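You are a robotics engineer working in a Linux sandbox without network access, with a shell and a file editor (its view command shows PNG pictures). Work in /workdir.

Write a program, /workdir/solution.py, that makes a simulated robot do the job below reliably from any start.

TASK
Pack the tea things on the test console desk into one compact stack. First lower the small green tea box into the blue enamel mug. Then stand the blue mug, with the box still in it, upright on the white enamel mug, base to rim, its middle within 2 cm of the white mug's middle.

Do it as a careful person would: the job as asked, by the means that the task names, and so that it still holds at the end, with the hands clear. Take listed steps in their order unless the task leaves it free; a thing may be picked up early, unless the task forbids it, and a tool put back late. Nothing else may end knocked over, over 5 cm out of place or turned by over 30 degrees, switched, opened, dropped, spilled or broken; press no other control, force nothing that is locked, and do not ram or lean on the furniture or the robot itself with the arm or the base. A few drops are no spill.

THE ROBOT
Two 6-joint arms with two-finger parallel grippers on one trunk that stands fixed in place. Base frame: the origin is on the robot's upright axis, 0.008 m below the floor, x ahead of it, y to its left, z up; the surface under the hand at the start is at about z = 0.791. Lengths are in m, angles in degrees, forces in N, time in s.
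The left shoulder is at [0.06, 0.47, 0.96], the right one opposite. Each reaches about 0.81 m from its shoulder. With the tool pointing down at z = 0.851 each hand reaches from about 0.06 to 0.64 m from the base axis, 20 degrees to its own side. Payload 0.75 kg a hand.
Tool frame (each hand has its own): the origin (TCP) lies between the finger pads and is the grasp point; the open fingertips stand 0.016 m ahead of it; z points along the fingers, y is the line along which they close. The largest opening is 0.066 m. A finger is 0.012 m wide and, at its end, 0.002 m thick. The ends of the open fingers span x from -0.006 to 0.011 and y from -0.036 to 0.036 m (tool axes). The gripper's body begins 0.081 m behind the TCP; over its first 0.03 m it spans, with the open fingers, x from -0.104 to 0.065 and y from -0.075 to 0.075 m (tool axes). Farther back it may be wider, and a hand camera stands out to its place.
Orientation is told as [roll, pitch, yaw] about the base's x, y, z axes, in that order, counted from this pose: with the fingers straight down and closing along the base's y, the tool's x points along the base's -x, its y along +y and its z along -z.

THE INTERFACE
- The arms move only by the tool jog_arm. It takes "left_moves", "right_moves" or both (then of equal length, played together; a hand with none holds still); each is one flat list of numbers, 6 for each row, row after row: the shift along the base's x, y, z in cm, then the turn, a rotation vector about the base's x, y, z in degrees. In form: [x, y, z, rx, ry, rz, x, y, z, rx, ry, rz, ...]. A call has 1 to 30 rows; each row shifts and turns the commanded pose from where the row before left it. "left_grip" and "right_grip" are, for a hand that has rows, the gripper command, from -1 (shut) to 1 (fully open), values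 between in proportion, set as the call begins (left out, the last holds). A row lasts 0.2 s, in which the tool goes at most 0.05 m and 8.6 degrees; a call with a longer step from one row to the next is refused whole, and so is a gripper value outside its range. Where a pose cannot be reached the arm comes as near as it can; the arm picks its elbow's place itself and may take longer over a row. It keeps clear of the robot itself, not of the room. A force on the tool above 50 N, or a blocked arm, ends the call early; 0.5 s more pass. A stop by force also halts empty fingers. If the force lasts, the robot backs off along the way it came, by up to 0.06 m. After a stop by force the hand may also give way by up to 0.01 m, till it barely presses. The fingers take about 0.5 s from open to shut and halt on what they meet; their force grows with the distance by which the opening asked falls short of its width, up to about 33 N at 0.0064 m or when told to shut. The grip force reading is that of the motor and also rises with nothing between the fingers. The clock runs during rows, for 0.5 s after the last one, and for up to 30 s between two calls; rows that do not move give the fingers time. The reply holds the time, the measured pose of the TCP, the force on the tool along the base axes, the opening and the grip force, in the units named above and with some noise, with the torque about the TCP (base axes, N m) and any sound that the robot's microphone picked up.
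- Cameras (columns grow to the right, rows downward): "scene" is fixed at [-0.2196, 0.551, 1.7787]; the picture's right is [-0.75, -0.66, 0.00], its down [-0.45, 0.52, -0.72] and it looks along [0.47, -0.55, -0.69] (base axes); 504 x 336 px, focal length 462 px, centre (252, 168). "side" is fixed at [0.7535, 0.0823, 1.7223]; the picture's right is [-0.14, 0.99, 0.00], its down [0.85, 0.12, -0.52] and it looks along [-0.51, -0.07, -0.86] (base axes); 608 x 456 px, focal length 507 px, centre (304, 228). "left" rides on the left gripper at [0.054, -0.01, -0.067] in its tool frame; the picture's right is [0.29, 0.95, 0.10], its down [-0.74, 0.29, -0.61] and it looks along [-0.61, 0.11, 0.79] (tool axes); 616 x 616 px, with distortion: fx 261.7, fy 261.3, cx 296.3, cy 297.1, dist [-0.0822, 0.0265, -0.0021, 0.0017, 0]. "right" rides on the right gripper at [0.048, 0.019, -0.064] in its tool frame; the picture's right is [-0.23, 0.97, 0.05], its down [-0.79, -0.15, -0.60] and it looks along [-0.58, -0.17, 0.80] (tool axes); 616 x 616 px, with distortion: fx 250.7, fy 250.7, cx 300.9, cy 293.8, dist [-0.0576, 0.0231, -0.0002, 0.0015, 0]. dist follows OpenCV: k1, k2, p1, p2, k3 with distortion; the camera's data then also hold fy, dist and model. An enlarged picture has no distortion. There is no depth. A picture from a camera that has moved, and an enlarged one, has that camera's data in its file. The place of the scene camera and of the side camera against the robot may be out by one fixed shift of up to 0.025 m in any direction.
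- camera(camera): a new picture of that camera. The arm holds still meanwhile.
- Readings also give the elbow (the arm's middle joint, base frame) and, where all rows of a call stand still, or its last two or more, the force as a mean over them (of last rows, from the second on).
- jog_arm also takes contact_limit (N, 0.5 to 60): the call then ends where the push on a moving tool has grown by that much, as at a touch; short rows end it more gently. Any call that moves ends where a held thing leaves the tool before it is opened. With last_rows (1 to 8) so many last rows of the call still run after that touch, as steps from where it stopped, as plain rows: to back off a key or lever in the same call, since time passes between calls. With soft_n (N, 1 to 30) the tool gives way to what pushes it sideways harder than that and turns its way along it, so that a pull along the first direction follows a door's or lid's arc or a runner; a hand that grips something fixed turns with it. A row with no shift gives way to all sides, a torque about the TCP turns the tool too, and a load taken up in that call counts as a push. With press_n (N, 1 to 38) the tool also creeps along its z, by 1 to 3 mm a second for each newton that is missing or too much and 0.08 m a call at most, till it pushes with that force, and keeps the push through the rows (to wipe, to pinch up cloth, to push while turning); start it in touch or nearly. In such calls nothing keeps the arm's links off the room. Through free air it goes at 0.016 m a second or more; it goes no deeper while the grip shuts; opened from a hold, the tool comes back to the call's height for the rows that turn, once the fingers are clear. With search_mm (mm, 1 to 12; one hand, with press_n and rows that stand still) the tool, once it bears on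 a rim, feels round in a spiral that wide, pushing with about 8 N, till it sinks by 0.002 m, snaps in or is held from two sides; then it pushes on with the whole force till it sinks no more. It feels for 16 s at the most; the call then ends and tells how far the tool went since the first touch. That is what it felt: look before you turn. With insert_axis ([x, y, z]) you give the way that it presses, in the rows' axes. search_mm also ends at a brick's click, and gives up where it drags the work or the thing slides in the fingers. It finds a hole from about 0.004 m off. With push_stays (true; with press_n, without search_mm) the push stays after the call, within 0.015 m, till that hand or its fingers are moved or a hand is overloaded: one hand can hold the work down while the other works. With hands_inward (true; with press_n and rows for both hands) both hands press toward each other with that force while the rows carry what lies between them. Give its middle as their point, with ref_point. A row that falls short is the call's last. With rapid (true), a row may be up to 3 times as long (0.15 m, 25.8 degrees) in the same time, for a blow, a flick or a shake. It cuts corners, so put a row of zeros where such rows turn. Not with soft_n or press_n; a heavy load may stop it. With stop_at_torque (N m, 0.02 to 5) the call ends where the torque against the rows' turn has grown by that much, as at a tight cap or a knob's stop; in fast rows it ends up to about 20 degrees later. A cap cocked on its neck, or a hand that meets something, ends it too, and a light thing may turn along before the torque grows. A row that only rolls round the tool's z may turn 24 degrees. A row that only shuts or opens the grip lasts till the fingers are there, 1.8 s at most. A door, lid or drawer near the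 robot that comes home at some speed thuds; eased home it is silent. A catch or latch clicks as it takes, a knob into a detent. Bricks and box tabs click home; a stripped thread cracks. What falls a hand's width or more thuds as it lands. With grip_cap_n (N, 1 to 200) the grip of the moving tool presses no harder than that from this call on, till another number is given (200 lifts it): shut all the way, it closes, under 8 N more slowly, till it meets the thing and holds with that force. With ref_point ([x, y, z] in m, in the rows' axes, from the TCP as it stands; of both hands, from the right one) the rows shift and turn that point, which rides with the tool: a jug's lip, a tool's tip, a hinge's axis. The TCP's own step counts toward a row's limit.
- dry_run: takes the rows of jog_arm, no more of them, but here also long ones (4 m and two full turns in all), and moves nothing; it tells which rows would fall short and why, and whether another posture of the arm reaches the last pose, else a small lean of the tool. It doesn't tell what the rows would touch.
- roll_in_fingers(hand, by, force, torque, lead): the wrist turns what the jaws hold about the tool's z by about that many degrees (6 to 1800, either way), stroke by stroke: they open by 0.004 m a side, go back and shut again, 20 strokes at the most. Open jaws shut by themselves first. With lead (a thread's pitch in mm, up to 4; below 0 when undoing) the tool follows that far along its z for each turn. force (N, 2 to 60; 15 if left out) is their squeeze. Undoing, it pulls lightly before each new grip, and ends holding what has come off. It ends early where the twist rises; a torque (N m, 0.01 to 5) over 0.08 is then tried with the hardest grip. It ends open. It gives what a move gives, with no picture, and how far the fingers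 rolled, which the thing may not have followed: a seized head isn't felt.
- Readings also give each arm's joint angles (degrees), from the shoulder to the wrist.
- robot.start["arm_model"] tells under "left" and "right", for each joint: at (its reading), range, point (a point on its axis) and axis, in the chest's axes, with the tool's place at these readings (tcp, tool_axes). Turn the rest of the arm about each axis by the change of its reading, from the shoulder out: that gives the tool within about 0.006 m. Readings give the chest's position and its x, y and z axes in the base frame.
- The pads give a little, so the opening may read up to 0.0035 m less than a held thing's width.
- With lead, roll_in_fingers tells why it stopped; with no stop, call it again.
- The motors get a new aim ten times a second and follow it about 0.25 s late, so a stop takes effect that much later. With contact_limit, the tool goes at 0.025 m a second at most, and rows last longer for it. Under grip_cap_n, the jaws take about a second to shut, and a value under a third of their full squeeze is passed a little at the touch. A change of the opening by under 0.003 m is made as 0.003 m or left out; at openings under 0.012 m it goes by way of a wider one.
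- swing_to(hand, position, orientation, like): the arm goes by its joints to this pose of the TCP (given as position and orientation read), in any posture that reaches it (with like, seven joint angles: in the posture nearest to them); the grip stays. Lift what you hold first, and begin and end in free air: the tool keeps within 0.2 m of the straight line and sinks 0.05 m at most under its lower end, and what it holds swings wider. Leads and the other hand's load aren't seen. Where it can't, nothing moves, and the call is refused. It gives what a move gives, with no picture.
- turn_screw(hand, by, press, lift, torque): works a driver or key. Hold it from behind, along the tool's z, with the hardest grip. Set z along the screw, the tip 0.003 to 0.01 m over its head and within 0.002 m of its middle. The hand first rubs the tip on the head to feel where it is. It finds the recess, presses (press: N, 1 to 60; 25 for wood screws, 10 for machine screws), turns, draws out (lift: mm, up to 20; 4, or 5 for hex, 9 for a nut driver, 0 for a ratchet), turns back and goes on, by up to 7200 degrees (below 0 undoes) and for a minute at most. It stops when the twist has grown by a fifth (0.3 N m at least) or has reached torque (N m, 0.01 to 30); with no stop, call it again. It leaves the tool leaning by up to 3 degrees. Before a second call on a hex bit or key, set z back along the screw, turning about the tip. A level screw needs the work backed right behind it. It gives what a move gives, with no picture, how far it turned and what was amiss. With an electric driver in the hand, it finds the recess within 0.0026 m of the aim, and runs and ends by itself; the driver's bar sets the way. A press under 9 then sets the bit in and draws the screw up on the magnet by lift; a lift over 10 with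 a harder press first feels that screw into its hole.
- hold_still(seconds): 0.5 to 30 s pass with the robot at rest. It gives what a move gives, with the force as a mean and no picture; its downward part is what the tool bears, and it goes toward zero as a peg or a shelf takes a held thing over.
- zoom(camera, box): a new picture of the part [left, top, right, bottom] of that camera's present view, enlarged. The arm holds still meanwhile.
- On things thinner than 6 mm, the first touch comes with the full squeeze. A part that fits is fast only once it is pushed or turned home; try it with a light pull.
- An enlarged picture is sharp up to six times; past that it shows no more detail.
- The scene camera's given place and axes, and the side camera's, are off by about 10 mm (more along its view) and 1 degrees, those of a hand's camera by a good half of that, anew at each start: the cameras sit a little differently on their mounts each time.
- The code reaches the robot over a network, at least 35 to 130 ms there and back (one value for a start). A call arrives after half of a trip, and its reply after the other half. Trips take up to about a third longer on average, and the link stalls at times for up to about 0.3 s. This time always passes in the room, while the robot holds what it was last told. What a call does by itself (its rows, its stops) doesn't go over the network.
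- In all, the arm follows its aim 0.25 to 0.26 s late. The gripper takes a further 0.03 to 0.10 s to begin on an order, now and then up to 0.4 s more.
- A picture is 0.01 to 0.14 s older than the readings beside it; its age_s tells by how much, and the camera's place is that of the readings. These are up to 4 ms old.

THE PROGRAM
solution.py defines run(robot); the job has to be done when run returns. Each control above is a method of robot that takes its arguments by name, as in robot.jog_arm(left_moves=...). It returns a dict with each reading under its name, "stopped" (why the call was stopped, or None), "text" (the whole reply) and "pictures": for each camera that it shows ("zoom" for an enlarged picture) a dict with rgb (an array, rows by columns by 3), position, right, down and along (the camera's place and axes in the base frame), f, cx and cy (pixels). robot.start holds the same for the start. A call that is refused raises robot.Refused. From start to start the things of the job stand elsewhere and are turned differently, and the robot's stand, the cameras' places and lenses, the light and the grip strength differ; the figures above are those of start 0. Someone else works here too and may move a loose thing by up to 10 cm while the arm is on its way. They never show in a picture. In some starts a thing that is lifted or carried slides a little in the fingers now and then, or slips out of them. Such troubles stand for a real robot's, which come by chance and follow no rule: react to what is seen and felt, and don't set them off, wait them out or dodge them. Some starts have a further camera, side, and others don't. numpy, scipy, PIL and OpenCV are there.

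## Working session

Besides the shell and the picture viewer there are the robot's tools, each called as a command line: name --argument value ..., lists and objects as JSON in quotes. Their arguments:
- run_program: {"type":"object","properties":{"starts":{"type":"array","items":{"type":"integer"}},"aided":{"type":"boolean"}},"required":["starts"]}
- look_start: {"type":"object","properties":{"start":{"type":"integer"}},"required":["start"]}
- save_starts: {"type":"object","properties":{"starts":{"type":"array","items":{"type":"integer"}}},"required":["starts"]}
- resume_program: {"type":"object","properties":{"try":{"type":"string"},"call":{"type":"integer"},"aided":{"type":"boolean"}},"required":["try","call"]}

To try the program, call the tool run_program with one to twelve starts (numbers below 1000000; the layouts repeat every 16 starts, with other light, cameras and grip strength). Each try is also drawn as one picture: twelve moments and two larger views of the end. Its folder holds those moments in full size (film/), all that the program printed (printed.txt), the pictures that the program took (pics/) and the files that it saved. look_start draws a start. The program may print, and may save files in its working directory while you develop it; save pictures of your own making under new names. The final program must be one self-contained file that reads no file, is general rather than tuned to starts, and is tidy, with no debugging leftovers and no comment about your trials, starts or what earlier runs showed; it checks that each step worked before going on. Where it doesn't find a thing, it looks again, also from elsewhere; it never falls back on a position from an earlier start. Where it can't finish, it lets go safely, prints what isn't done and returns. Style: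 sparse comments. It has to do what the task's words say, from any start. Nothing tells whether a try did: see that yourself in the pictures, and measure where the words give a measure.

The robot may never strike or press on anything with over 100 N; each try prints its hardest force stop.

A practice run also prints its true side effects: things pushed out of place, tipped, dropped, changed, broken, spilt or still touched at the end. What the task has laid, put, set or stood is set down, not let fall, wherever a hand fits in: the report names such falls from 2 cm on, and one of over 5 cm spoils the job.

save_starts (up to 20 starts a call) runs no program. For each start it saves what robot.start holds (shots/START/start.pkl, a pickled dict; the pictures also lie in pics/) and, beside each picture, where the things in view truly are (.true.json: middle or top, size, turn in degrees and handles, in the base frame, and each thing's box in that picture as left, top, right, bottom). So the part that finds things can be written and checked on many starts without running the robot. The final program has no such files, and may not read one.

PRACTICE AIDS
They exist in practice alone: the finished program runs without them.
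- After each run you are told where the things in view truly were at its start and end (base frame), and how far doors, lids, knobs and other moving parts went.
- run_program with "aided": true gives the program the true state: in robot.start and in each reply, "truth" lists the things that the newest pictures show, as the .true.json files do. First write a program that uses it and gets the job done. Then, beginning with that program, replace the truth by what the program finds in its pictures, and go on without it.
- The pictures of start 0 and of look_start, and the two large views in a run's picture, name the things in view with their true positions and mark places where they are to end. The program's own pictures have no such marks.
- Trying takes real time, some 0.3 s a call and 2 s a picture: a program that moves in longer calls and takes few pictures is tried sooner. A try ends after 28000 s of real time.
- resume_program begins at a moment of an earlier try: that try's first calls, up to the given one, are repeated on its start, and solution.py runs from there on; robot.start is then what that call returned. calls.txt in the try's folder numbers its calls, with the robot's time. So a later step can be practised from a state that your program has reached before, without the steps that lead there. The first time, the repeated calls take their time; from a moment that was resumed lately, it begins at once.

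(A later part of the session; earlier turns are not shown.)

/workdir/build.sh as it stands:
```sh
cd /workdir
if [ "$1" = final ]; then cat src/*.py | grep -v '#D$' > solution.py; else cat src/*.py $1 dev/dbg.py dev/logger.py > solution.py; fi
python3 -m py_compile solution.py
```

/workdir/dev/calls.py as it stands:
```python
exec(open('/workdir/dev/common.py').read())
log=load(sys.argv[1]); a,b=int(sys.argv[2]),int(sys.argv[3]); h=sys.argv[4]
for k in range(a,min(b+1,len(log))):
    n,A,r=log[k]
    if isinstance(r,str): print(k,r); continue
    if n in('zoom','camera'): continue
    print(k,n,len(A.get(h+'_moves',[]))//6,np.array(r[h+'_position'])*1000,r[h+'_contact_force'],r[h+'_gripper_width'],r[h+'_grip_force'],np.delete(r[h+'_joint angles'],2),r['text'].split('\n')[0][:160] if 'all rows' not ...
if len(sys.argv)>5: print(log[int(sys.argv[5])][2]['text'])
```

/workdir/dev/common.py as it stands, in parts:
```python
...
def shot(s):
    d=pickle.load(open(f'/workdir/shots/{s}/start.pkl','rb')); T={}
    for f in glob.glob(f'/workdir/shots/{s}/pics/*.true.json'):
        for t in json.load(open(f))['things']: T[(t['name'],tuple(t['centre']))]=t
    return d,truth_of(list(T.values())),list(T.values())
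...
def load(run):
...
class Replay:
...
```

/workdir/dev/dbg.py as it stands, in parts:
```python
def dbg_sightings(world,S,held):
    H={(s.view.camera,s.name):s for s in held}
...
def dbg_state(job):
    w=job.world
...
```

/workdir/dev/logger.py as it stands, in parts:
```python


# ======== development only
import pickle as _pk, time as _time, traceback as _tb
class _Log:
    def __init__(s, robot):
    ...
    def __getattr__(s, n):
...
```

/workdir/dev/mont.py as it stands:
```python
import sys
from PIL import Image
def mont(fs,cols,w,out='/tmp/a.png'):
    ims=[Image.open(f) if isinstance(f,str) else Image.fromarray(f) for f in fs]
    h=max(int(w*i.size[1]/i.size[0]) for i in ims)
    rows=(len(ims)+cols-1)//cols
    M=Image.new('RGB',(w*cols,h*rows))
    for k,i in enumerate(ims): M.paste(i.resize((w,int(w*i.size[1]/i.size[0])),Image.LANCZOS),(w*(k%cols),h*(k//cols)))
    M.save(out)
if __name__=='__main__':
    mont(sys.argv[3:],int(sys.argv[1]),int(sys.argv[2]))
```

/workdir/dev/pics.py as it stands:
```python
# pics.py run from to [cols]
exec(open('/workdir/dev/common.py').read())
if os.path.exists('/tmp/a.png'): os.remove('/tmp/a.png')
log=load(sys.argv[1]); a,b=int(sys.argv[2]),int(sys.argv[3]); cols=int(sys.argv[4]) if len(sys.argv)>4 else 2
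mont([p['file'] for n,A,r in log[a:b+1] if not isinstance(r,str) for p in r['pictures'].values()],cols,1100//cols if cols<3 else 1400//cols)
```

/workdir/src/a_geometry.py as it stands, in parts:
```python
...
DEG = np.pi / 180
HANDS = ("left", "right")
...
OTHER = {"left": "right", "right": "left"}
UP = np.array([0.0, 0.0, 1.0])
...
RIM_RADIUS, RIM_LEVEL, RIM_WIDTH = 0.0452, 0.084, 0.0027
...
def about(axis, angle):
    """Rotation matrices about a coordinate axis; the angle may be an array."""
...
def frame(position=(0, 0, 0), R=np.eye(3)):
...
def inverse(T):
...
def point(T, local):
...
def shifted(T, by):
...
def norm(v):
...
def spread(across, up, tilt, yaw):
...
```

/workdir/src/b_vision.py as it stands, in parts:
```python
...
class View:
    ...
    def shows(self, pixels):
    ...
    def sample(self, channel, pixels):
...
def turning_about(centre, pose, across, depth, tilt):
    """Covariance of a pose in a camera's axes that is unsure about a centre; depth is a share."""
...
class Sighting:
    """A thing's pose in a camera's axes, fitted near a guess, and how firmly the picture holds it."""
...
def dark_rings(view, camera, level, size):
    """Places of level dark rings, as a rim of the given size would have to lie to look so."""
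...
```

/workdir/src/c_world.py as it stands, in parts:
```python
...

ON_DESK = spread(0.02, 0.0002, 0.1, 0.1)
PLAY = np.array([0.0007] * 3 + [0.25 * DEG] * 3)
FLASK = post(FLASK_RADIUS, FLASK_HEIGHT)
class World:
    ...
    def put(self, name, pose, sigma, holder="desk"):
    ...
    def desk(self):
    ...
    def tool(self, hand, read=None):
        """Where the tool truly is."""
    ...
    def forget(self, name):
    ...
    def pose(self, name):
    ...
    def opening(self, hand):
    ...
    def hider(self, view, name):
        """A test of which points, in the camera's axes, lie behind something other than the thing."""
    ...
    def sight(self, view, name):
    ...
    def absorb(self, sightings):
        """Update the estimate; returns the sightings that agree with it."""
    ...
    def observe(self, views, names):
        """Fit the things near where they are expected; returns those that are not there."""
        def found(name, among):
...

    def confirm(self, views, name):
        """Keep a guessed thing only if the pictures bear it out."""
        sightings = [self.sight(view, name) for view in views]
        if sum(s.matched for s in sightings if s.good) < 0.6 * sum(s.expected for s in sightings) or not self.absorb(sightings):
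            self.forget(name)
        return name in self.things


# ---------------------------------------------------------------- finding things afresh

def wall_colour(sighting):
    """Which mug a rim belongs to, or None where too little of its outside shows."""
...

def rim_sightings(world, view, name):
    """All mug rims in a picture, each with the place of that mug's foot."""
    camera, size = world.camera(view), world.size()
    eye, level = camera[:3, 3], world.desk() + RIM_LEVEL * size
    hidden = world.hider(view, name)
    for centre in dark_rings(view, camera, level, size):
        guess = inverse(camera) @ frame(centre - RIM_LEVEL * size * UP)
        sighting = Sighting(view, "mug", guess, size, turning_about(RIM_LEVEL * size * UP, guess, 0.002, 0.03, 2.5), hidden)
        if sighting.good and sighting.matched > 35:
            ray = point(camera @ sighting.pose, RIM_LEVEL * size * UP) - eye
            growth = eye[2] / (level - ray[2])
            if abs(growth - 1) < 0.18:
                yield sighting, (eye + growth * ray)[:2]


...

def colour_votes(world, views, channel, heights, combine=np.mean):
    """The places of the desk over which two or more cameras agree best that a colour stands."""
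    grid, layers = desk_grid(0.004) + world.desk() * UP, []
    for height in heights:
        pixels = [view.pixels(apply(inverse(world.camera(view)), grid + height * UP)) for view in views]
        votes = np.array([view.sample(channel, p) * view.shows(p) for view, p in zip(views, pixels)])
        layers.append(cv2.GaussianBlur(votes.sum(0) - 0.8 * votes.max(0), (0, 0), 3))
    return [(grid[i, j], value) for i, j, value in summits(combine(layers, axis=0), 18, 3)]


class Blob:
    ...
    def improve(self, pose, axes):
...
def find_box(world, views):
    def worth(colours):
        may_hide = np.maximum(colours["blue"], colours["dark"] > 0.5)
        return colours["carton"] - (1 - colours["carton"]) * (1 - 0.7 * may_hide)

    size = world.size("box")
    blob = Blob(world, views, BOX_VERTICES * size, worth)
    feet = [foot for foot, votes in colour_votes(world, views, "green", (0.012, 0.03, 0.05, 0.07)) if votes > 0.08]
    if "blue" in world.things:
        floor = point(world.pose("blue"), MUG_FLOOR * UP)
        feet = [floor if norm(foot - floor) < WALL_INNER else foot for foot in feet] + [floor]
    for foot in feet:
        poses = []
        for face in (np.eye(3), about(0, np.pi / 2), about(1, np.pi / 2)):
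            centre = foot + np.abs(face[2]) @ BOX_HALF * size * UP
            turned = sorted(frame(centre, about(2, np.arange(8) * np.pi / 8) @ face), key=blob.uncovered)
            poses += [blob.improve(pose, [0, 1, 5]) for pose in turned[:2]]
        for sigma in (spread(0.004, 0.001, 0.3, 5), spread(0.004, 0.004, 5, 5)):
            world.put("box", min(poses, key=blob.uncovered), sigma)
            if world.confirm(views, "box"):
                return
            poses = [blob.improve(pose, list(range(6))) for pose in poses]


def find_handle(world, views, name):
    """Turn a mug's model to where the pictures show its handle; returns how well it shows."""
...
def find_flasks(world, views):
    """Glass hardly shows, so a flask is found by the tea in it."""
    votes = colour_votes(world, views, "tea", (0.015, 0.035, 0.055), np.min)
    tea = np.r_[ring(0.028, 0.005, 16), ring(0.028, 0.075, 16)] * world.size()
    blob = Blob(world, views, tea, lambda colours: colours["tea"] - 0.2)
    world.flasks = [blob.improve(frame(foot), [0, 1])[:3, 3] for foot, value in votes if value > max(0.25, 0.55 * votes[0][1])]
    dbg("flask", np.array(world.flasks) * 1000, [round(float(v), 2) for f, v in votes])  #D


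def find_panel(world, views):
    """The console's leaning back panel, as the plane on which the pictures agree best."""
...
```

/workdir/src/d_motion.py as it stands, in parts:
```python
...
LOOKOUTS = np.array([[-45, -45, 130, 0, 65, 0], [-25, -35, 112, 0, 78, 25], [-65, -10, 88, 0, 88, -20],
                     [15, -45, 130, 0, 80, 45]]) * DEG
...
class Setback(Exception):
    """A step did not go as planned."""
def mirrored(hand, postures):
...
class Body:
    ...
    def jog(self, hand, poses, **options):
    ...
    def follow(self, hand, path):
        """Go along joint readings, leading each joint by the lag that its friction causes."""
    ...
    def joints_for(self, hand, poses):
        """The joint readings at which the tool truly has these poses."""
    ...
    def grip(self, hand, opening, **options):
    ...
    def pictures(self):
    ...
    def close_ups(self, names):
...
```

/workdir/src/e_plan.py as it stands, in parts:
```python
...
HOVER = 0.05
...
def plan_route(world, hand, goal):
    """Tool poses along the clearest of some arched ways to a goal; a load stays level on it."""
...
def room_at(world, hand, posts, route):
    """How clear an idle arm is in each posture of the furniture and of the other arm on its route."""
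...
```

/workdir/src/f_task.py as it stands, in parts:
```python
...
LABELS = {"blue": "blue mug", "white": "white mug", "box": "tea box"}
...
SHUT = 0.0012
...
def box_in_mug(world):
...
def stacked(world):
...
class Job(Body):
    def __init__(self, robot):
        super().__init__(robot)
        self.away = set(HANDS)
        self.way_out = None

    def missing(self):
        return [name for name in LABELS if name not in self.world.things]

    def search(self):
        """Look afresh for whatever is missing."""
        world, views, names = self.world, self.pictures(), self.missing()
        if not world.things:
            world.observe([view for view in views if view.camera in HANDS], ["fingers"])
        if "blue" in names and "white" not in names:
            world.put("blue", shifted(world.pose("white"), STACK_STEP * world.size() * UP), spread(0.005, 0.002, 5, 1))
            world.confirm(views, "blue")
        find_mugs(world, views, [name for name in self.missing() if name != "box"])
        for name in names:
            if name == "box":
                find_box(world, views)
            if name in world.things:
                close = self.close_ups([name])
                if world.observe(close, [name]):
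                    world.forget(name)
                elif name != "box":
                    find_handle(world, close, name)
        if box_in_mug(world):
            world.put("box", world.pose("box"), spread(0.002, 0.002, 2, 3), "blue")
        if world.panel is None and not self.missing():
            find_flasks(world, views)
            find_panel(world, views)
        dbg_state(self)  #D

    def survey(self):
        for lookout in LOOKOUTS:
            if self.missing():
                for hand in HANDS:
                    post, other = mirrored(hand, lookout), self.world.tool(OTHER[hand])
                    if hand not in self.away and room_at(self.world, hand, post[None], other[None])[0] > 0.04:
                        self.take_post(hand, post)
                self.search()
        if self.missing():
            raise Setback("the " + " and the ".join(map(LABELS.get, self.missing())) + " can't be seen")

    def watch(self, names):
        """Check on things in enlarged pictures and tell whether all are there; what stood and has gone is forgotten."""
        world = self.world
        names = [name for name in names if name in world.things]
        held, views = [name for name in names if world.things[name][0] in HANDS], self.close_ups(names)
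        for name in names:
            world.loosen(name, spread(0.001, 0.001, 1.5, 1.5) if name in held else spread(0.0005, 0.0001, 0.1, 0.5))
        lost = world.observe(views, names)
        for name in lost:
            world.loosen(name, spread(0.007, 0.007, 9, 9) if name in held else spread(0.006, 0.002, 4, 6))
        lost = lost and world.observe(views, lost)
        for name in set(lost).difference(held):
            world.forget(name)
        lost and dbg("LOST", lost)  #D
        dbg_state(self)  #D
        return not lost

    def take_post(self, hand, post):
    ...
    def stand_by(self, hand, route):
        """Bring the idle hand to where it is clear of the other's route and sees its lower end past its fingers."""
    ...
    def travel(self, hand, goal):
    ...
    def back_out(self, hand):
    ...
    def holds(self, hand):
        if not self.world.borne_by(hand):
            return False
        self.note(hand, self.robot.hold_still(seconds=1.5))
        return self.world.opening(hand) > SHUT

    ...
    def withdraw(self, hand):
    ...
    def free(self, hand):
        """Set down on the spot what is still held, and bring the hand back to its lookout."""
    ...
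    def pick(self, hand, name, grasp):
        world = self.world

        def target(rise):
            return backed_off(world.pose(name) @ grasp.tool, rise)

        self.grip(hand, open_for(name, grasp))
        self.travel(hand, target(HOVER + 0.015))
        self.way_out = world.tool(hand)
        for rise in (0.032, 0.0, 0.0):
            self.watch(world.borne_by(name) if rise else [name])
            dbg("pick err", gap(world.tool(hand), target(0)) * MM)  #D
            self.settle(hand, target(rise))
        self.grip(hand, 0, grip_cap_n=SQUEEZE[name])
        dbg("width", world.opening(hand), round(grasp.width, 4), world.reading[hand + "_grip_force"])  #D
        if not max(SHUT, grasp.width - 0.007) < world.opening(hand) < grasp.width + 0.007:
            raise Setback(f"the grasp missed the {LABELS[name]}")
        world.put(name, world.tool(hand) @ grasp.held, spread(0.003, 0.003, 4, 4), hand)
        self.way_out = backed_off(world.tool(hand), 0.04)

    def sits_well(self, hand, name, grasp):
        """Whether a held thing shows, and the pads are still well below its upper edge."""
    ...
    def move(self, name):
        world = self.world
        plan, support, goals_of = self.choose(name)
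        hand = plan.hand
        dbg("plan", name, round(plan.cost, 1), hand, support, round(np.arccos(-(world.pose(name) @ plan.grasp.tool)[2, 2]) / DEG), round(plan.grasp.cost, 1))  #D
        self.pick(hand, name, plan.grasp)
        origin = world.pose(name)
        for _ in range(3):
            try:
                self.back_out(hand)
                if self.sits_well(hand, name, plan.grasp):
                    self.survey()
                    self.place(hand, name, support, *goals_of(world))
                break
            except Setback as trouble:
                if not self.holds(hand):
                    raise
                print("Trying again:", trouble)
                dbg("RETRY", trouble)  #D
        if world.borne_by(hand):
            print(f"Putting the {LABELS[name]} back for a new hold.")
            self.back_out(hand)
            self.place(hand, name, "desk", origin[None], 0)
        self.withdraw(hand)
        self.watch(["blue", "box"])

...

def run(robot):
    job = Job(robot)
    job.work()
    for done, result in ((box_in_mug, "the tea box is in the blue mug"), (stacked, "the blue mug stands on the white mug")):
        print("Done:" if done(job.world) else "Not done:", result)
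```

View /workdir/runs/011_start26/film.png

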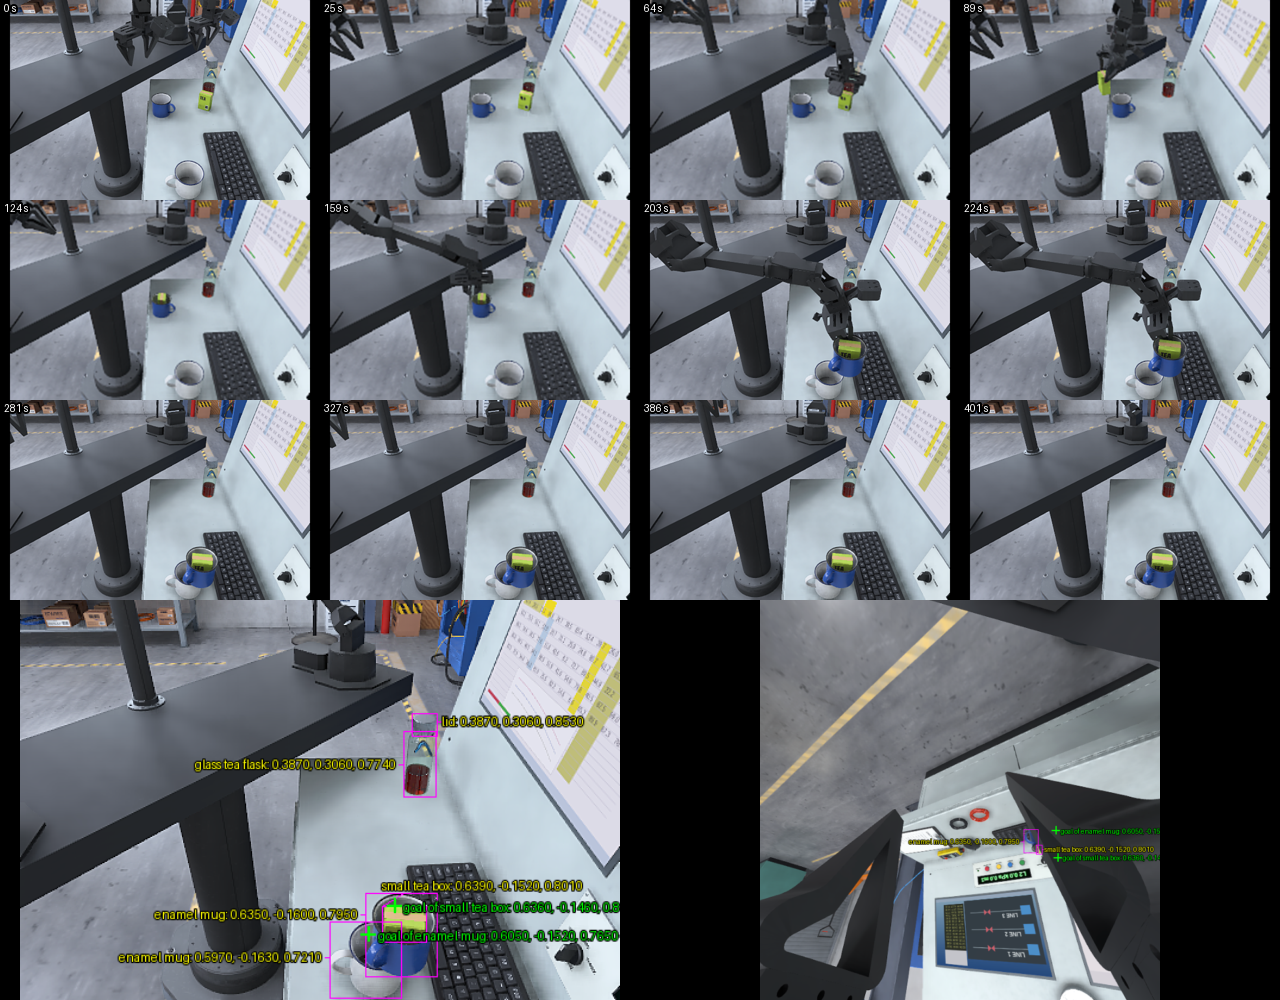

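```bash
cd /workdir && python3 dev/calls.py 011_start26 201 206 right | cut -c1-130; echo; sed -n '9,48p' runs/011_start16/dbg.txt | cut -c1-170 | sed 's/white \[[^]]*\] y[-0-9]* t[0-9.]*//; s/blue \[[^]]*\] y[-0-9]* t[0-9.]*//'; python3 dev/calls.py 011_start16 48 66 left | cut -c1-150; grep -A6 'SHIFT' runs/011_start21/dbg.txt | grep -v '^  #' | cut -c1-130
```

```text
202 hold_still 0 [ 627.6 -106.   874.6] [-15.2, -9.7, 0.8] 0.0035 27.1 [32.8 56.8 37.5 -0.5 58.6 -3.5] time: 237.2
203 jog_arm 0 [ 627.6 -106.   874.6] [-14.7, -8.9, 0.0] 0.0035 26.8 [32.8 56.8 37.5 -0.5 58.6 -3.5] time: 243.2
204 jog_arm 28 [ 606.7 -112.8  849.7] [-16.8, -10.4, -3.6] 0.0035 26.7 [33.1 54.  46.8  0.3 55.4 -5.2] time: 244.4
205 hold_still 0 [ 608.5 -111.9  853.6] [-23.1, -14.7, -3.0] 0.0035 27.0 [33.1 54.  46.1  0.3 55.7 -5.1] time: 246.5
206 jog_arm 3 [ 614.5 -109.   824.7] [-13.1, -7.0, -0.3] 0.0035 26.7 [33.1 55.8 48.9  0.  48.5 -5.2] time: 249.8

  #20  box [571.1  63.4 826.3] y65 t0.0  s1.011
SHIFT ('move', 'box', 'box') [-28.7   7.5   0.    0.    0.    0.9]
plan box 10.2 left blue 28 7.4
route left [173. 170. 162. 154. 142. 129. 112.  86.  70.  69.  57.  49.  43.  41.]
  see box: sc0/0x ri18/108x le51/111x
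  see box: sc0/0x ri111/115 le110/114
  #26  box [564.1  63.2 825.2] y65 t0.6  s1.012
pick err [-38.4  18.2  45.6   1.1   1.1   1.6]
  see box: sc0/0x ri100/100 le110/114
  #34  box [565.   63.4 825.5] y65 t0.6  s1.013
pick err [-8.1  4.  31.4 -0.1  0.2  0.3]
  see box: sc0/0x ri81/81 le105/114
  #42  box [565.1  63.6 825.8] y65 t0.6  s1.013
pick err [ 0.9 -0.4 -1.2 -0.1 -0.1  0. ]
width 0.057 0.059 7.3
STOPPED stopped in row 5 (left hand): the held thing left the tool; the commanded pose is now the measured one
RETRY stopped in row 5 (left hand): the held thing left the tool; the commanded pose is now the measured one
SHIFT ('sits_well', 'box', 'blue') [  3.4  55.2   0.    0.    0.  -16. ]
  see box: sc0/0x ri41/96x le43/90x
  see box: sc0/0x ri81/113 le100/107
  #53  box [552.   69.7 827.4] y67 t0.6  s1.011
held [22.2 -1.4 32.6 -1.1  0.1 -1.1] [ 1.9 -4.2 39.2] 0.0123
route left [-30.  15.  54.  82.  81.  82.  90. 105.  87.  61.]
SETBACK a place is out of reach
route left [ 68.  74.  82.  71.  64.  60.  71.  97. 129. 146. 161. 173. 180. 183.]
  see box: sc64/68 ri103/103 le110/114
  #64  box [557.7  68.8 827.1] y66 t0.0  s1.011
relay 13.80925625296641 13.960097748330785
plan box 13.8 left blue 35 7.2
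route left [207. 204. 196. 185. 169. 138. 109.  85.  68.  66.  63.  52.  44.  42.]
  see box: sc0/0x ri111/115 le110/114
  #73  box [556.8  69.3 829.1] y66 t0.1  s1.009
pick err [-13.6   7.9  80.3  -0.7  -2.   -0.2]
  see box: sc0/0x ri103/103 le110/114
  #81  box [556.7  69.5 829.6] y66 t0.1  s1.009
pick err [-10.1   3.5  31.6   0.1   0.3  -0. ]
  see box: sc0/0x ri86/86 le105/114
  #86  box [556.5  69.6 829.8] y66 t0.1  s1.009
pick err [-0.5 -0.5  0.1 -0.2 -0.2  0.1]
width 0.057 0.0589 7.9
48 jog_arm 7 [564.4  53.6 878.6] [16.5, -15.2, 0.5] 0.057 7.3 [ 42.3  48.2  54.4 -12.1  48.6  19.9] time: 54.9
49 jog_arm 5 [553.6  60.3 917.8] [-9.1, 8.2, -2.6] 0.0422 0.0 [ 42.6  43.1  56.3 -12.   52.1  19.6] time: 57.0
50 hold_still 0 [554.9  59.4 919.1] [9.3, -10.0, 2.9] 0.0123 0.0 [ 42.6  43.1  56.2 -12.1  51.7  19.7] time: 59.1
54 hold_still 0 [554.4  60.7 918.4] [-13.7, 12.5, -3.8] 0.0 21.9 [ 42.6  43.1  56.2 -12.2  52.   19.7] time: 62.1
55 jog_arm 7 [554.6  60.1 918.7] [8.1, -7.8, 2.0] 0.012 0.1 [ 42.6  43.1  56.2 -12.1  51.9  19.7] time: 64.3
56 jog_arm 28 [ 225.2  308.4 1099.9] [6.1, -8.7, 7.1] 0.012 0.1 [ 45.5 -48.2 127.6  -1.5  63.6  -1.7] time: 70.6
57 jog_arm 7 [ 224.2  309.3 1099. ] [5.3, -7.9, 5.8] 0.0658 0.1 [ 45.5 -48.2 127.6  -1.4  64.1  -1.7] time: 73.0
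58 jog_arm 0 [ 224.2  309.3 1099. ] [5.4, -8.0, 5.6] 0.0658 0.1 [ 45.5 -48.2 127.6  -1.4  64.1  -1.7] time: 75.0
SHIFT ('move', 'box', 'box') [-22.3   8.7   0.    0.    0.  -10.8]
relay 18.98626279299254 21.110930336691304
plan box 19.0 left blue 35 1.6
route left [204. 207. 204. 195. 182. 166. 148. 130. 106.  86.  70.  55.  43.  34.]
  see box: sc0/100x ri109/113x le57/113x
  see box: sc96/100 ri109/113 le91/113
--
SHIFT ('sits_well', 'box', 'blue') [23.3  7.5  0.   0.   0.  29.5]
  see box: sc49/49 ri95/98 le102/108
held [-0.3 -1.6  0.2  6.5  0.1  0.5] [-0.8  0.4 -0. ] 0.0569
route left [  7.  34.  58.  65.  68.  82.  97. 107. 111. 108.  99.  84.  63.  39.]
  see box: sc90/95 ri78/89 le96/108 | blue: sc45/116x ri118/139x le0/13x
  see blue: sc106/120 ri116/139 le0/9x
--
SHIFT ('move', 'blue', 'blue') [ -2.8 -73.4   0.    0.    0.    8.1]
relay 16.569406933909345 3.0431505401648136
plan blue 3.0 left desk 18 1.4
route left [200. 203. 198. 190. 180. 166. 149. 131. 111.  90.  70.  52.  37.  27.]
  see blue: sc13/119x ri15/94x le11/103x | box: sc0/34x ri0/43x le0/61x
  see blue: sc17/76x ri17/94x le14/109x | box: sc0/62x ri0/71x le0/57x
LOST ['blue', 'box']
--
SHIFT ('sits_well', 'blue', 'white') [13.1 -4.1  0.   0.   0.   1.4]
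  see blue: sc72/77 ri94/112 le29/30
held [-0.1  3.7  1.6 -2.3  0.8 -0.2] [-0.2 -1.4  0. ] 0.0032
route left [  3.  29.  54.  77.  92. 108. 118. 120. 116. 106.  91.  71.  47.  22.]
  see blue: sc71/88 ri86/91 le29/29
```

```bash
cd /workdir && python3 - <<'E'
p='src/c_world.py'; s=open(p).read()
old=s[s.index('def rim_sightings('):s.index('def colour_votes(')]
new='''def rim_sightings(world, view, on_desk):
    """All mug rims in a picture, each with the place of that mug's foot."""
    camera, size = world.camera(view), world.size()
    eye, level, top = camera[:3, 3], world.desk() + RIM_LEVEL * size, RIM_LEVEL * size * UP
    hidden = world.hider(view, "mug")
    for centre in dark_rings(view, camera, level, size):
        guess = inverse(camera) @ frame(centre - top)
        sighting = Sighting(view, "mug", guess, size, turning_about(top, guess, 0.002, 0.03, 2.5 if on_desk else 6), hidden)
        if sighting.good and sighting.matched > 35:
            ray = point(camera @ sighting.pose, top) - eye
            growth = eye[2] / (level - ray[2])
            if not on_desk:
                yield sighting, eye + ray - top
            elif abs(growth - 1) < 0.18:
                yield sighting, np.r_[(eye + growth * ray)[:2], world.desk()]


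def find_mug(world, views, name, on_desk):
    rims = [(s, foot, wall_colour(s)) for view in views for s, foot in rim_sightings(world, view, on_desk)]

    def group(place):
        return [s for s, foot, colour in rims if norm(foot - place) < 0.06 and colour in (name, None)]

    taken = [world.pose(other)[:3, 3] for other in world.things if other != "box"]
    places = [foot for _, foot, colour in rims if colour == name and all(norm(foot - each) > 0.05 for each in taken)]
    if places:
        place = max(places, key=lambda each: sum(s.matched * s.share ** 2 for s in group(each)))
        world.put(name, frame(place), spread(0.04, 0.0002, 0.1, 0.1) if on_desk else spread(0.04, 0.03, 10, 0.1))
        for sighting in group(place):
            sighting.name = name
        if not world.absorb(group(place)):
            world.forget(name)


'''
s=s.replace(old,new).replace('ON_DESK = spread(0.02, 0.0002, 0.1, 0.1)\n','')
s=s.replace('''

    def confirm(self, views, name):
        """Keep a guessed thing only if the pictures bear it out."""
        sightings = [self.sight(view, name) for view in views]
        if sum(s.matched for s in sightings if s.good) < 0.6 * sum(s.expected for s in sightings) or not self.absorb(sightings):
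            self.forget(name)
        return name in self.things
''','\n')
s=s.replace('''            if world.confirm(views, "box"):
                return
            poses = [blob.improve(pose, list(range(6))) for pose in poses]
''','''            sightings = [world.sight(view, "box") for view in views]
            if sum(s.matched for s in sightings if s.good) > 0.6 * sum(s.expected for s in sightings) and world.absorb(sightings):
                return
            poses = [blob.improve(pose, list(range(6))) for pose in poses]
        world.forget("box")
''')
open(p,'w').write(s)

p='src/f_task.py'; s=open(p).read()
old=s[s.index('    def search(self'):s.index('    def survey(self')]
new='''    def search(self):
        """Look afresh for whatever is missing. At first the mugs stand on the desk, which gives its height."""
        world, views, at_first = self.world, self.pictures(), self.world.panel is None
        if at_first and not world.things:
            world.observe([view for view in views if view.camera in HANDS], ["fingers"])
        for name in self.missing():
            if name == "box":
                find_box(world, views)
            else:
                find_mug(world, views, name, on_desk=at_first)
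            if name in world.things:
                close = self.close_ups([name])
                if world.observe(close, [name]):
                    world.forget(name)
                elif name != "box":
                    find_handle(world, close, name)
                elif box_in_mug(world):
                    world.put("box", world.pose("box"), spread(0.002, 0.002, 2, 3), "blue")
        if at_first and not self.missing():
            find_flasks(world, views)
            find_panel(world, views)
        dbg_state(self)  #D

'''
s=s.replace(old,new)
s=s.replace('''        self.way_out = None

    def missing''','''        self.way_out = None
        self.least_opening = SHUT

    def missing''')
s=s.replace("return self.world.opening(hand) > SHUT","return self.world.opening(hand) > self.least_opening")
s=s.replace('''        if not max(SHUT, grasp.width - 0.007) < world.opening(hand)''','''        self.least_opening = max(SHUT, grasp.width - 0.007)
        if not self.least_opening < world.opening(hand)''')
old=s[s.index('        origin = world.pose(name)\n'):s.index('def run(robot')]
new='''        origin, aside = world.pose(name), shifted(self.way_out, HOVER * UP)
        for tries_left in reversed(range(7)):
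            try:
                self.back_out(hand)
                if tries_left > 2 and self.sits_well(hand, name, plan.grasp):
                    self.survey_with_load(hand, aside)
                    self.place(hand, name, support, *goals_of(world))
                else:
                    print(f"Putting the {LABELS[name]} back for a new hold.")
                    self.place(hand, name, "desk", origin[None], 0)
                break
            except Setback as trouble:
                if not (tries_left and self.holds(hand)):
                    raise
                print("Trying again:", trouble)
                dbg("RETRY", trouble)  #D
        self.withdraw(hand)
        self.watch(["blue", "box"])

    def work(self):
        stalls = 0
        for tries_left in reversed(range(16)):
            try:
                for hand in sorted(self.away):
                    self.free(hand)
                if tries_left < 2 or stalls > 2:
                    return
                self.survey()
                if box_in_mug(self.world) and stacked(self.world):
                    return
                self.move("blue" if box_in_mug(self.world) else "box")
            except (Setback, self.robot.Refused) as trouble:
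                print("Starting over:", trouble)
                dbg("SETBACK", trouble)  #D
                stalls += not self.away


'''
s=s.replace(old,new)
s=s.replace('''    def watch(self, names):''','''    def survey_with_load(self, hand, aside):
        """The load may hide what is missing, so it is carried aside if one look is not enough."""
        if self.missing():
            self.search()
        if self.missing():
            self.travel(hand, aside)
            self.survey()

    def watch(self, names):''')
open(p,'w').write(s)
E
sed -i "s/ON_DESK/spread(.002,.002,2,2)/" dev/plansim.py
cat > dev/searchsim.py <<'E'
# replays the first survey of each run with the current code
exec(open('/workdir/dev/common.py').read())
dbg=lambda *a:None
for f in sorted(sum((glob.glob('/workdir/runs/'+a) for a in sys.argv[2:]),[])):
    R=Replay(os.path.basename(f)); out=[]
    k=next(i for i,e in enumerate(R.log) if e[0]=='camera')
    if sys.argv[1]=='noside':
        R.start={**R.start,'pictures':{c:p for c,p in R.start['pictures'].items() if c!='side'}}
        R.log=[e for e in R.log if e[1].get('camera')!='side']
    j=Job(R); j.world.reading=R.log[k-1][2]; R.k=k-1; t=time.time()
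    try: j.search()
    except R.End as e: out.append(e)
    print(os.path.basename(f),j.missing(),round(j.world.size(),3),len(j.world.flasks),out,round(time.time()-t,1),end=' | ')
E
python3 dev/searchsim.py all '00[89]*' '010*'; echo; python3 dev/searchsim.py noside '00[89]*' '01*'
```

```text
008_start0 [] 1.001 2 [] 3.3 | 008_start1 [] 1.018 1 [] 3.0 | 008_start11 [] 1.033 1 [] 3.0 | 008_start4 [] 1.022 2 [] 3.4 | 008_start8 [] 0.931 1 [] 3.3 | 008_start9 [] 1.003 1 [] 3.2 | 009_start12 [] 0.912 1 [] 3.5 | 009_start13 [] 0.889 1 [] 3.3 | 009_start14 [] 1.023 2 [] 3.3 | 009_start15 [] 0.902 1 [] 3.1 | 009_start6 [] 0.926 2 [] 3.1 | 009_start8 [] 0.931 1 [] 3.5 | 010_start100 [] 1.025 1 [] 3.4 | 010_start101 [] 0.935 1 [] 3.3 | 010_start102 [] 0.929 1 [] 3.0 | 010_start103 [] 1.018 1 [] 3.3 | 010_start104 [] 0.93 1 [] 3.7 | 010_start105 [] 1.003 1 [] 3.5 | 010_start106 [] 0.89 1 [] 3.5 | 010_start107 [] 1.028 1 [] 3.2 | 010_start108 [] 0.906 1 [] 3.2 | 010_start109 [] 0.897 1 [] 3.2 | 010_start110 [] 1.021 1 [] 3.1 | 010_start111 [] 0.905 1 [] 3.5 | 
008_start0 [] 1.001 1 [] 2.7 | 008_start1 [] 1.026 2 [] 2.6 | 008_start11 [] 1.035 1 [] 2.6 | 008_start4 [] 1.023 0 [] 2.7 | 008_start8 [] 0.932 1 [] 2.4 | 008_start9 [] 1.005 1 [] 2.5 | 009_start12 [] 0.911 1 [] 2.6 | 009_start13 [] 0.889 1 [] 2.7 | 009_start14 [] 1.019 2 [] 2.4 | 009_start15 [] 0.901 1 [] 2.5 | 009_start6 [] 0.931 1 [] 2.4 | 009_start8 [] 0.931 1 [] 2.7 | 010_start100 [] 1.023 1 [] 2.6 | 010_start101 [] 0.936 1 [] 2.7 | 010_start102 [] 0.932 0 [] 2.5 | 010_start103 [] 1.014 1 [] 2.8 | 010_start104 ['box'] 0.933 0 [] 2.5 | 010_start105 [] 1.007 1 [] 2.6 | 010_start106 [] 0.914 2 [] 2.8 | 010_start107 [] 1.028 1 [] 2.9 | 010_start108 [] 0.909 1 [] 2.9 | 010_start109 [] 0.898 1 [] 2.9 | 010_start110 [] 1.025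 1 [] 2.6 | 010_start111 ['box'] 0.905 0 [] 7.5 | 011_start16 [] 1.009 1 [] 2.8 | 011_start18 [] 0.902 1 [] 2.4 | 011_start21 [] 0.984 1 [] 2.8 | 011_start26 [] 0.878 1 [] 2.7 | 
```

```bash
cd /workdir && cat > dev/flasksim.py <<'E'
exec(open('/workdir/dev/common.py').read())
dbg=lambda *a:None
import copy
def first(f,noside):
    R=Replay(os.path.basename(f))
    k=next(i for i,e in enumerate(R.log) if e[0]=='camera')
    if noside:
        R.start={**R.start,'pictures':{c:p for c,p in R.start['pictures'].items() if c!='side'}}
        R.log=[e for e in R.log if e[1].get('camera')!='side']
    j=Job(R); early=[j.whole[h] for h in HANDS]; j.world.reading=R.log[k-1][2]; R.k=k-1
    views=j.pictures(); R.k=k-1; j.search()
    return j,views,early
if __name__=='__main__':
  for f in sorted(sum((glob.glob('/workdir/runs/'+a) for a in sys.argv[2:]),[])):
    j,views,early=first(f,sys.argv[1]=='noside'); s=int(f.split('start')[1]); T=shot(s if s<40 else s%16)[1]
    true=T.get('flask',{11:np.array([.534,.212,0]),14:np.array([.544,.36,0])}.get(s%16))
    print(s,' || '.join(' '.join('%.2f%s'%(v,'*%d'%(1000*norm((p-true)[:2])) if true is not None and norm((p-true)[:2])<0.04 else '') for p,v in colour_votes(j.world,V,'tea',(0.015,0.035,0.055),np.min)[:2]) for V in (views,views+early)))
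E
python3 dev/flasksim.py noside '00[89]*' '01*'; python3 dev/pics.py 008_start4 9 12
```

```text
0 1.05*3 0.46 || 1.92*3 0.81
1 0.44*23 0.43 || 1.34*24 0.79
11 1.14*2 0.23 || 1.14*2 0.23
4 0.19*10 0.13 || 1.96*7 0.39
8 0.80*14 0.38 || 1.47*6 0.44
9 1.72*14 0.07 || 2.75*12 0.07
12 1.47*10 0.10 || 2.24*7 0.15
13 1.48*6 0.21 || 1.75*6 0.75
14 1.07*7 0.59 || 1.07*7 0.99
15 0.82*9 0.37 || 1.09*9 0.46
6 0.98*5 0.27 || 2.43*8 0.29
8 0.82*14 0.40 || 1.47*6 0.42
100 1.11*3 0.07 || 1.90*2 0.12
101 1.01*13 0.09 || 2.62*7 0.09
102 0.18*5 0.14 || 1.27*4 0.33
103 0.79*10 0.06 || 1.60*7 0.06
104 0.99*2 0.15 || 2.35*2 0.17
105 2.02*7 0.11 || 2.94*7 0.11
106 0.92*21 0.83 || 1.79*21 1.52
107 0.98*8 0.03 || 2.47*9 0.12
108 1.72*8 0.12 || 2.45*8 0.22
109 1.21*5 0.32 || 1.51*6 0.79
110 1.11*0 0.49 || 1.94*0 1.00
111 0.16*5 0.08 || 1.12*6 0.21
16 1.12*5 0.49 || 2.06*5 0.90
18 1.02*1 0.43 || 2.53*3 0.66
21 1.46 0.57 || 2.35 1.12
26 1.11*6 0.17 || 1.39*10 0.75
```

View /tmp/a.png

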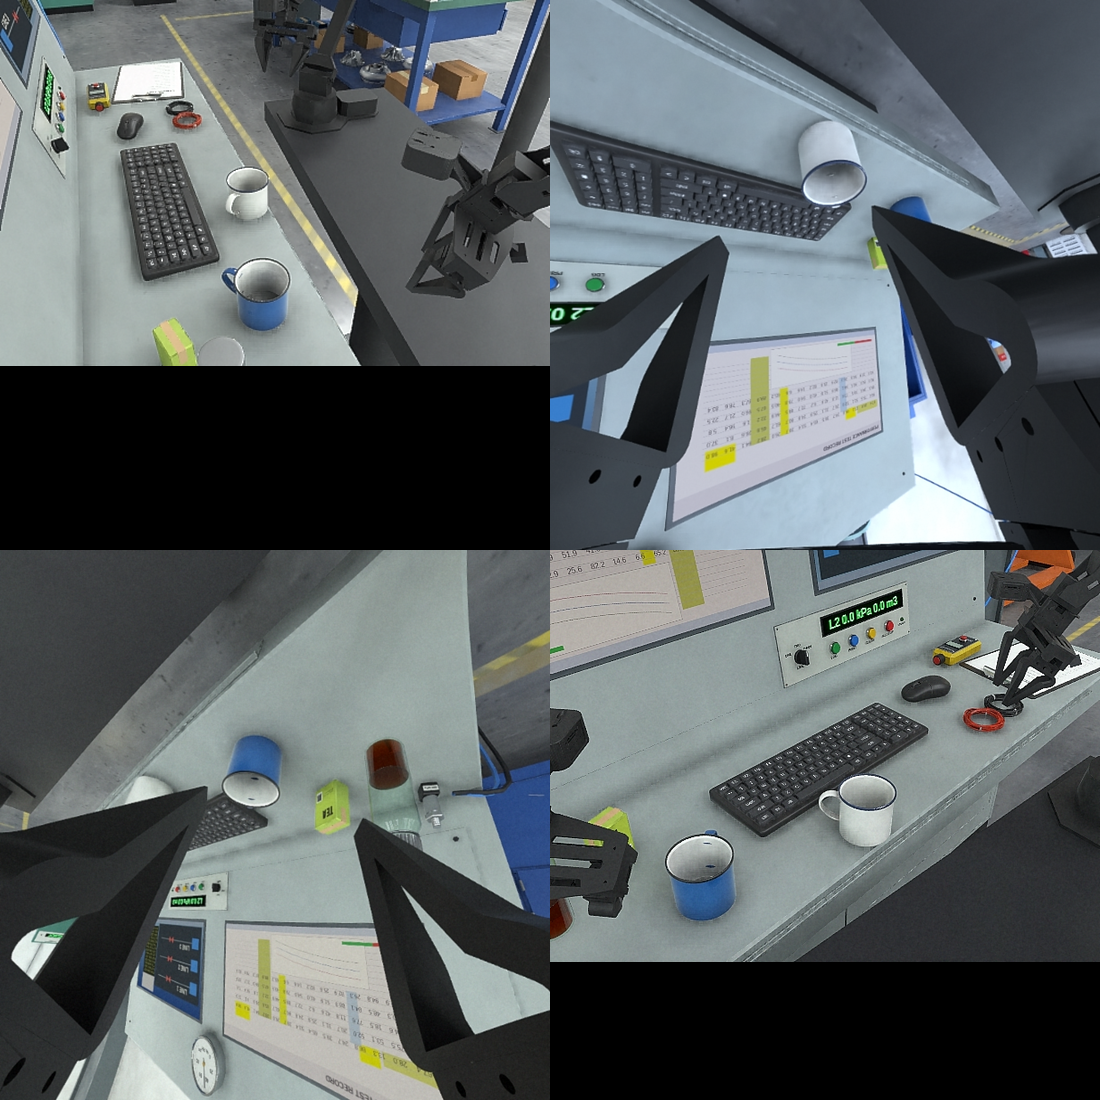

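```bash
cd /workdir && python3 - <<'E'
p='src/c_world.py'; s=open(p).read()
s=s.replace('def colour_votes(world, views, channel, heights, combine=np.mean):','def colour_votes(world, views, channel, heights, combine=np.mean, erosion=1):')
s=s.replace('''        votes = np.array([view.sample(channel, p) * view.shows(p) for view, p in zip(views, pixels)])
''','''        votes = np.array([cv2.erode(view.sample(channel, p) * view.shows(p), np.ones((erosion, erosion)))
                          for view, p in zip(views, pixels)])
''')
s=s.replace('''(0.015, 0.035, 0.055), np.min)''','''(0.015, 0.035, 0.055), np.min, erosion=7)''')
open(p,'w').write(s)
p='dev/flasksim.py'; s=open(p).read()
s=s.replace("colour_votes(j.world,V,'tea',(0.015,0.035,0.055),np.min)[:2]) for V in (views,views+early)","colour_votes(j.world,views+early,'tea',(0.015,0.035,0.055),np.min,e)[:2]) for e in (5,7)").replace("))\n","),end='  ;  ')\n") if False else s.replace("colour_votes(j.world,V,'tea',(0.015,0.035,0.055),np.min)[:2]) for V in (views,views+early)))","colour_votes(j.world,views+early,'tea',(0.015,0.035,0.055),np.min,e)[:2]) for e in (5,7)),end='  ;  ')")
open(p,'w').write(s)
E
python3 dev/flasksim.py noside '00[89]*' '01*'
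```

```text
0 1.14*3 0.04 || 0.57*3 0.00  ;  1 0.49*18 0.07 || 0.20*15 0.01  ;  11 0.82*2 0.09 || 0.54*1 0.06  ;  4 1.25*7 0.07 || 0.68*7 0.03  ;  8 0.46*6 0.06 || 0.10*6 0.02  ;  9 1.59*15 0.01 || 0.98*15 0.00  ;  12 0.81*4 0.05 || 0.24*8 0.04  ;  13 0.47*6 0.10 || 0.12*6 0.01  ;  14 0.64*7 0.07 || 0.33*7 0.01  ;  15 0.25*9 0.06 || 0.07*20 0.01  ;  6 0.99*4 0.03 || 0.28*4 0.01  ;  8 0.45*6 0.06 || 0.10*10 0.02  ;  100 0.93*2 0.03 || 0.48*2 0.02  ;  101 1.15*7 0.02 || 0.29*7 0.00  ;  102 0.35*4 0.03 || 0.10*3 0.00  ;  103 0.91*6 0.05 || 0.62*6 0.05  ;  104 1.15*2 0.06 || 0.47*2 0.03  ;  105 2.00*3 0.02 || 1.21*3 0.00  ;  106 0.69*25 0.24 || 0.35*25 0.06  ;  107 1.15*4 0.03 || 0.56*1 0.00  ;  108 0.94*8 0.05 || 0.22*8 0.01  ;  109 0.37*6 0.12 || 0.11*10 0.02  ;  110 1.16*3 0.07 || 0.59*8 0.05  ;  111 0.18*4 0.02 || 0.04*22 0.00  ;  16 1.39*5 0.05 || 0.80*5 0.00  ;  18 1.36*3 0.07 || 0.65*5 0.01  ;  21 1.38 0.10 || 0.76 0.03  ;  26 0.39*7 0.13 || 0.15*2 0.04  ;  
```

```bash
cd /workdir && python3 - <<'E'
p='src/c_world.py'; s=open(p).read()
s=s.replace('erosion=7','erosion=5').replace('max(0.25, 0.55 * votes[0][1])','max(0.15, 0.55 * votes[0][1])')
open(p,'w').write(s)
p='src/f_task.py'; s=open(p).read()
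old=s[s.index('    def search(self'):s.index('    def watch(self')]
new='''    def search(self, views):
        """Look afresh for whatever is missing. At first the mugs stand on the desk, which gives its height."""
        world, at_first = self.world, self.world.panel is None
        if at_first and not world.things:
            world.observe([view for view in views if view.camera in HANDS], ["fingers"])
        for name in self.missing():
            if name == "box":
                find_box(world, views)
            else:
                find_mug(world, views, name, on_desk=at_first)
            if name in world.things:
                close = self.close_ups([name])
                if world.observe(close, [name]):
                    world.forget(name)
                elif name != "box":
                    find_handle(world, close, name)
                elif box_in_mug(world):
                    world.put("box", world.pose("box"), spread(0.002, 0.002, 2, 3), "blue")
        dbg_state(self)  #D

    def survey(self):
        """Search from one lookout after another until everything is found."""
        world, at_first, earlier = self.world, self.world.panel is None, []
        for lookout in LOOKOUTS:
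            if not self.missing() and (world.flasks or not at_first):
                return
            for hand in HANDS:
                earlier.append(self.whole[hand])
                post, other = mirrored(hand, lookout), world.tool(OTHER[hand])
                if hand not in self.away and room_at(world, hand, post[None], other[None])[0] > 0.04:
                    self.take_post(hand, post)
            views = self.pictures()
            self.search(views)
            if at_first and not self.missing():
                find_flasks(world, views + earlier)
                find_panel(world, views)
        if self.missing():
            raise Setback("the " + " and the ".join(map(LABELS.get, self.missing())) + " can't be seen")

    def survey_with_load(self, hand, aside):
        """The load may hide what is missing, so it is carried aside if one look is not enough."""
        if self.missing():
            self.search(self.pictures())
        if self.missing():
            self.travel(hand, aside)
            self.survey()

'''
s=s.replace(old,new); open(p,'w').write(s)
E
cat > dev/scen_drop.py <<'E'


# ======== development only: let go on the way, to practise finding and retaking what has fallen
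_plain=run
def run(robot):
    rng=np.random.default_rng(int(abs(robot.start['pictures']['scene']['position'][0])*1e6))
    todo=list(DROPS); old=Job.travel
    def travel(self,hand,goal):
        w=self.world; load=[n for n in w.things if w.things[n][0]==hand]
        if not load or load[0] not in todo: return old(self,hand,goal)
        todo.remove(load[0]); route=plan_route(w,hand,goal); self.stand_by(OTHER[hand],route)
        k=int(len(route)*rng.uniform(*DROPS[load[0]])); dbg('DROP',load,k,len(route))
        self.follow(hand,self.joints_for(hand,route[1:k]))
        if load[0]=='box':
            T=w.tool(hand); self.jog(hand,[self.command[hand]@frame(R=about(int(rng.integers(2)),rng.choice([-1,1])*38*DEG))])
        dbg_state(self)
        self.grip(hand,w.opening(hand)+0.02); self.grip(hand,0); raise Setback('let go on purpose')
    Job.travel=travel
    _plain(robot)
DROPS={'box':(0.3,0.5),'blue':(0.25,0.75)}
E
./build.sh dev/scen_drop.py
```

```text
(no output)
```

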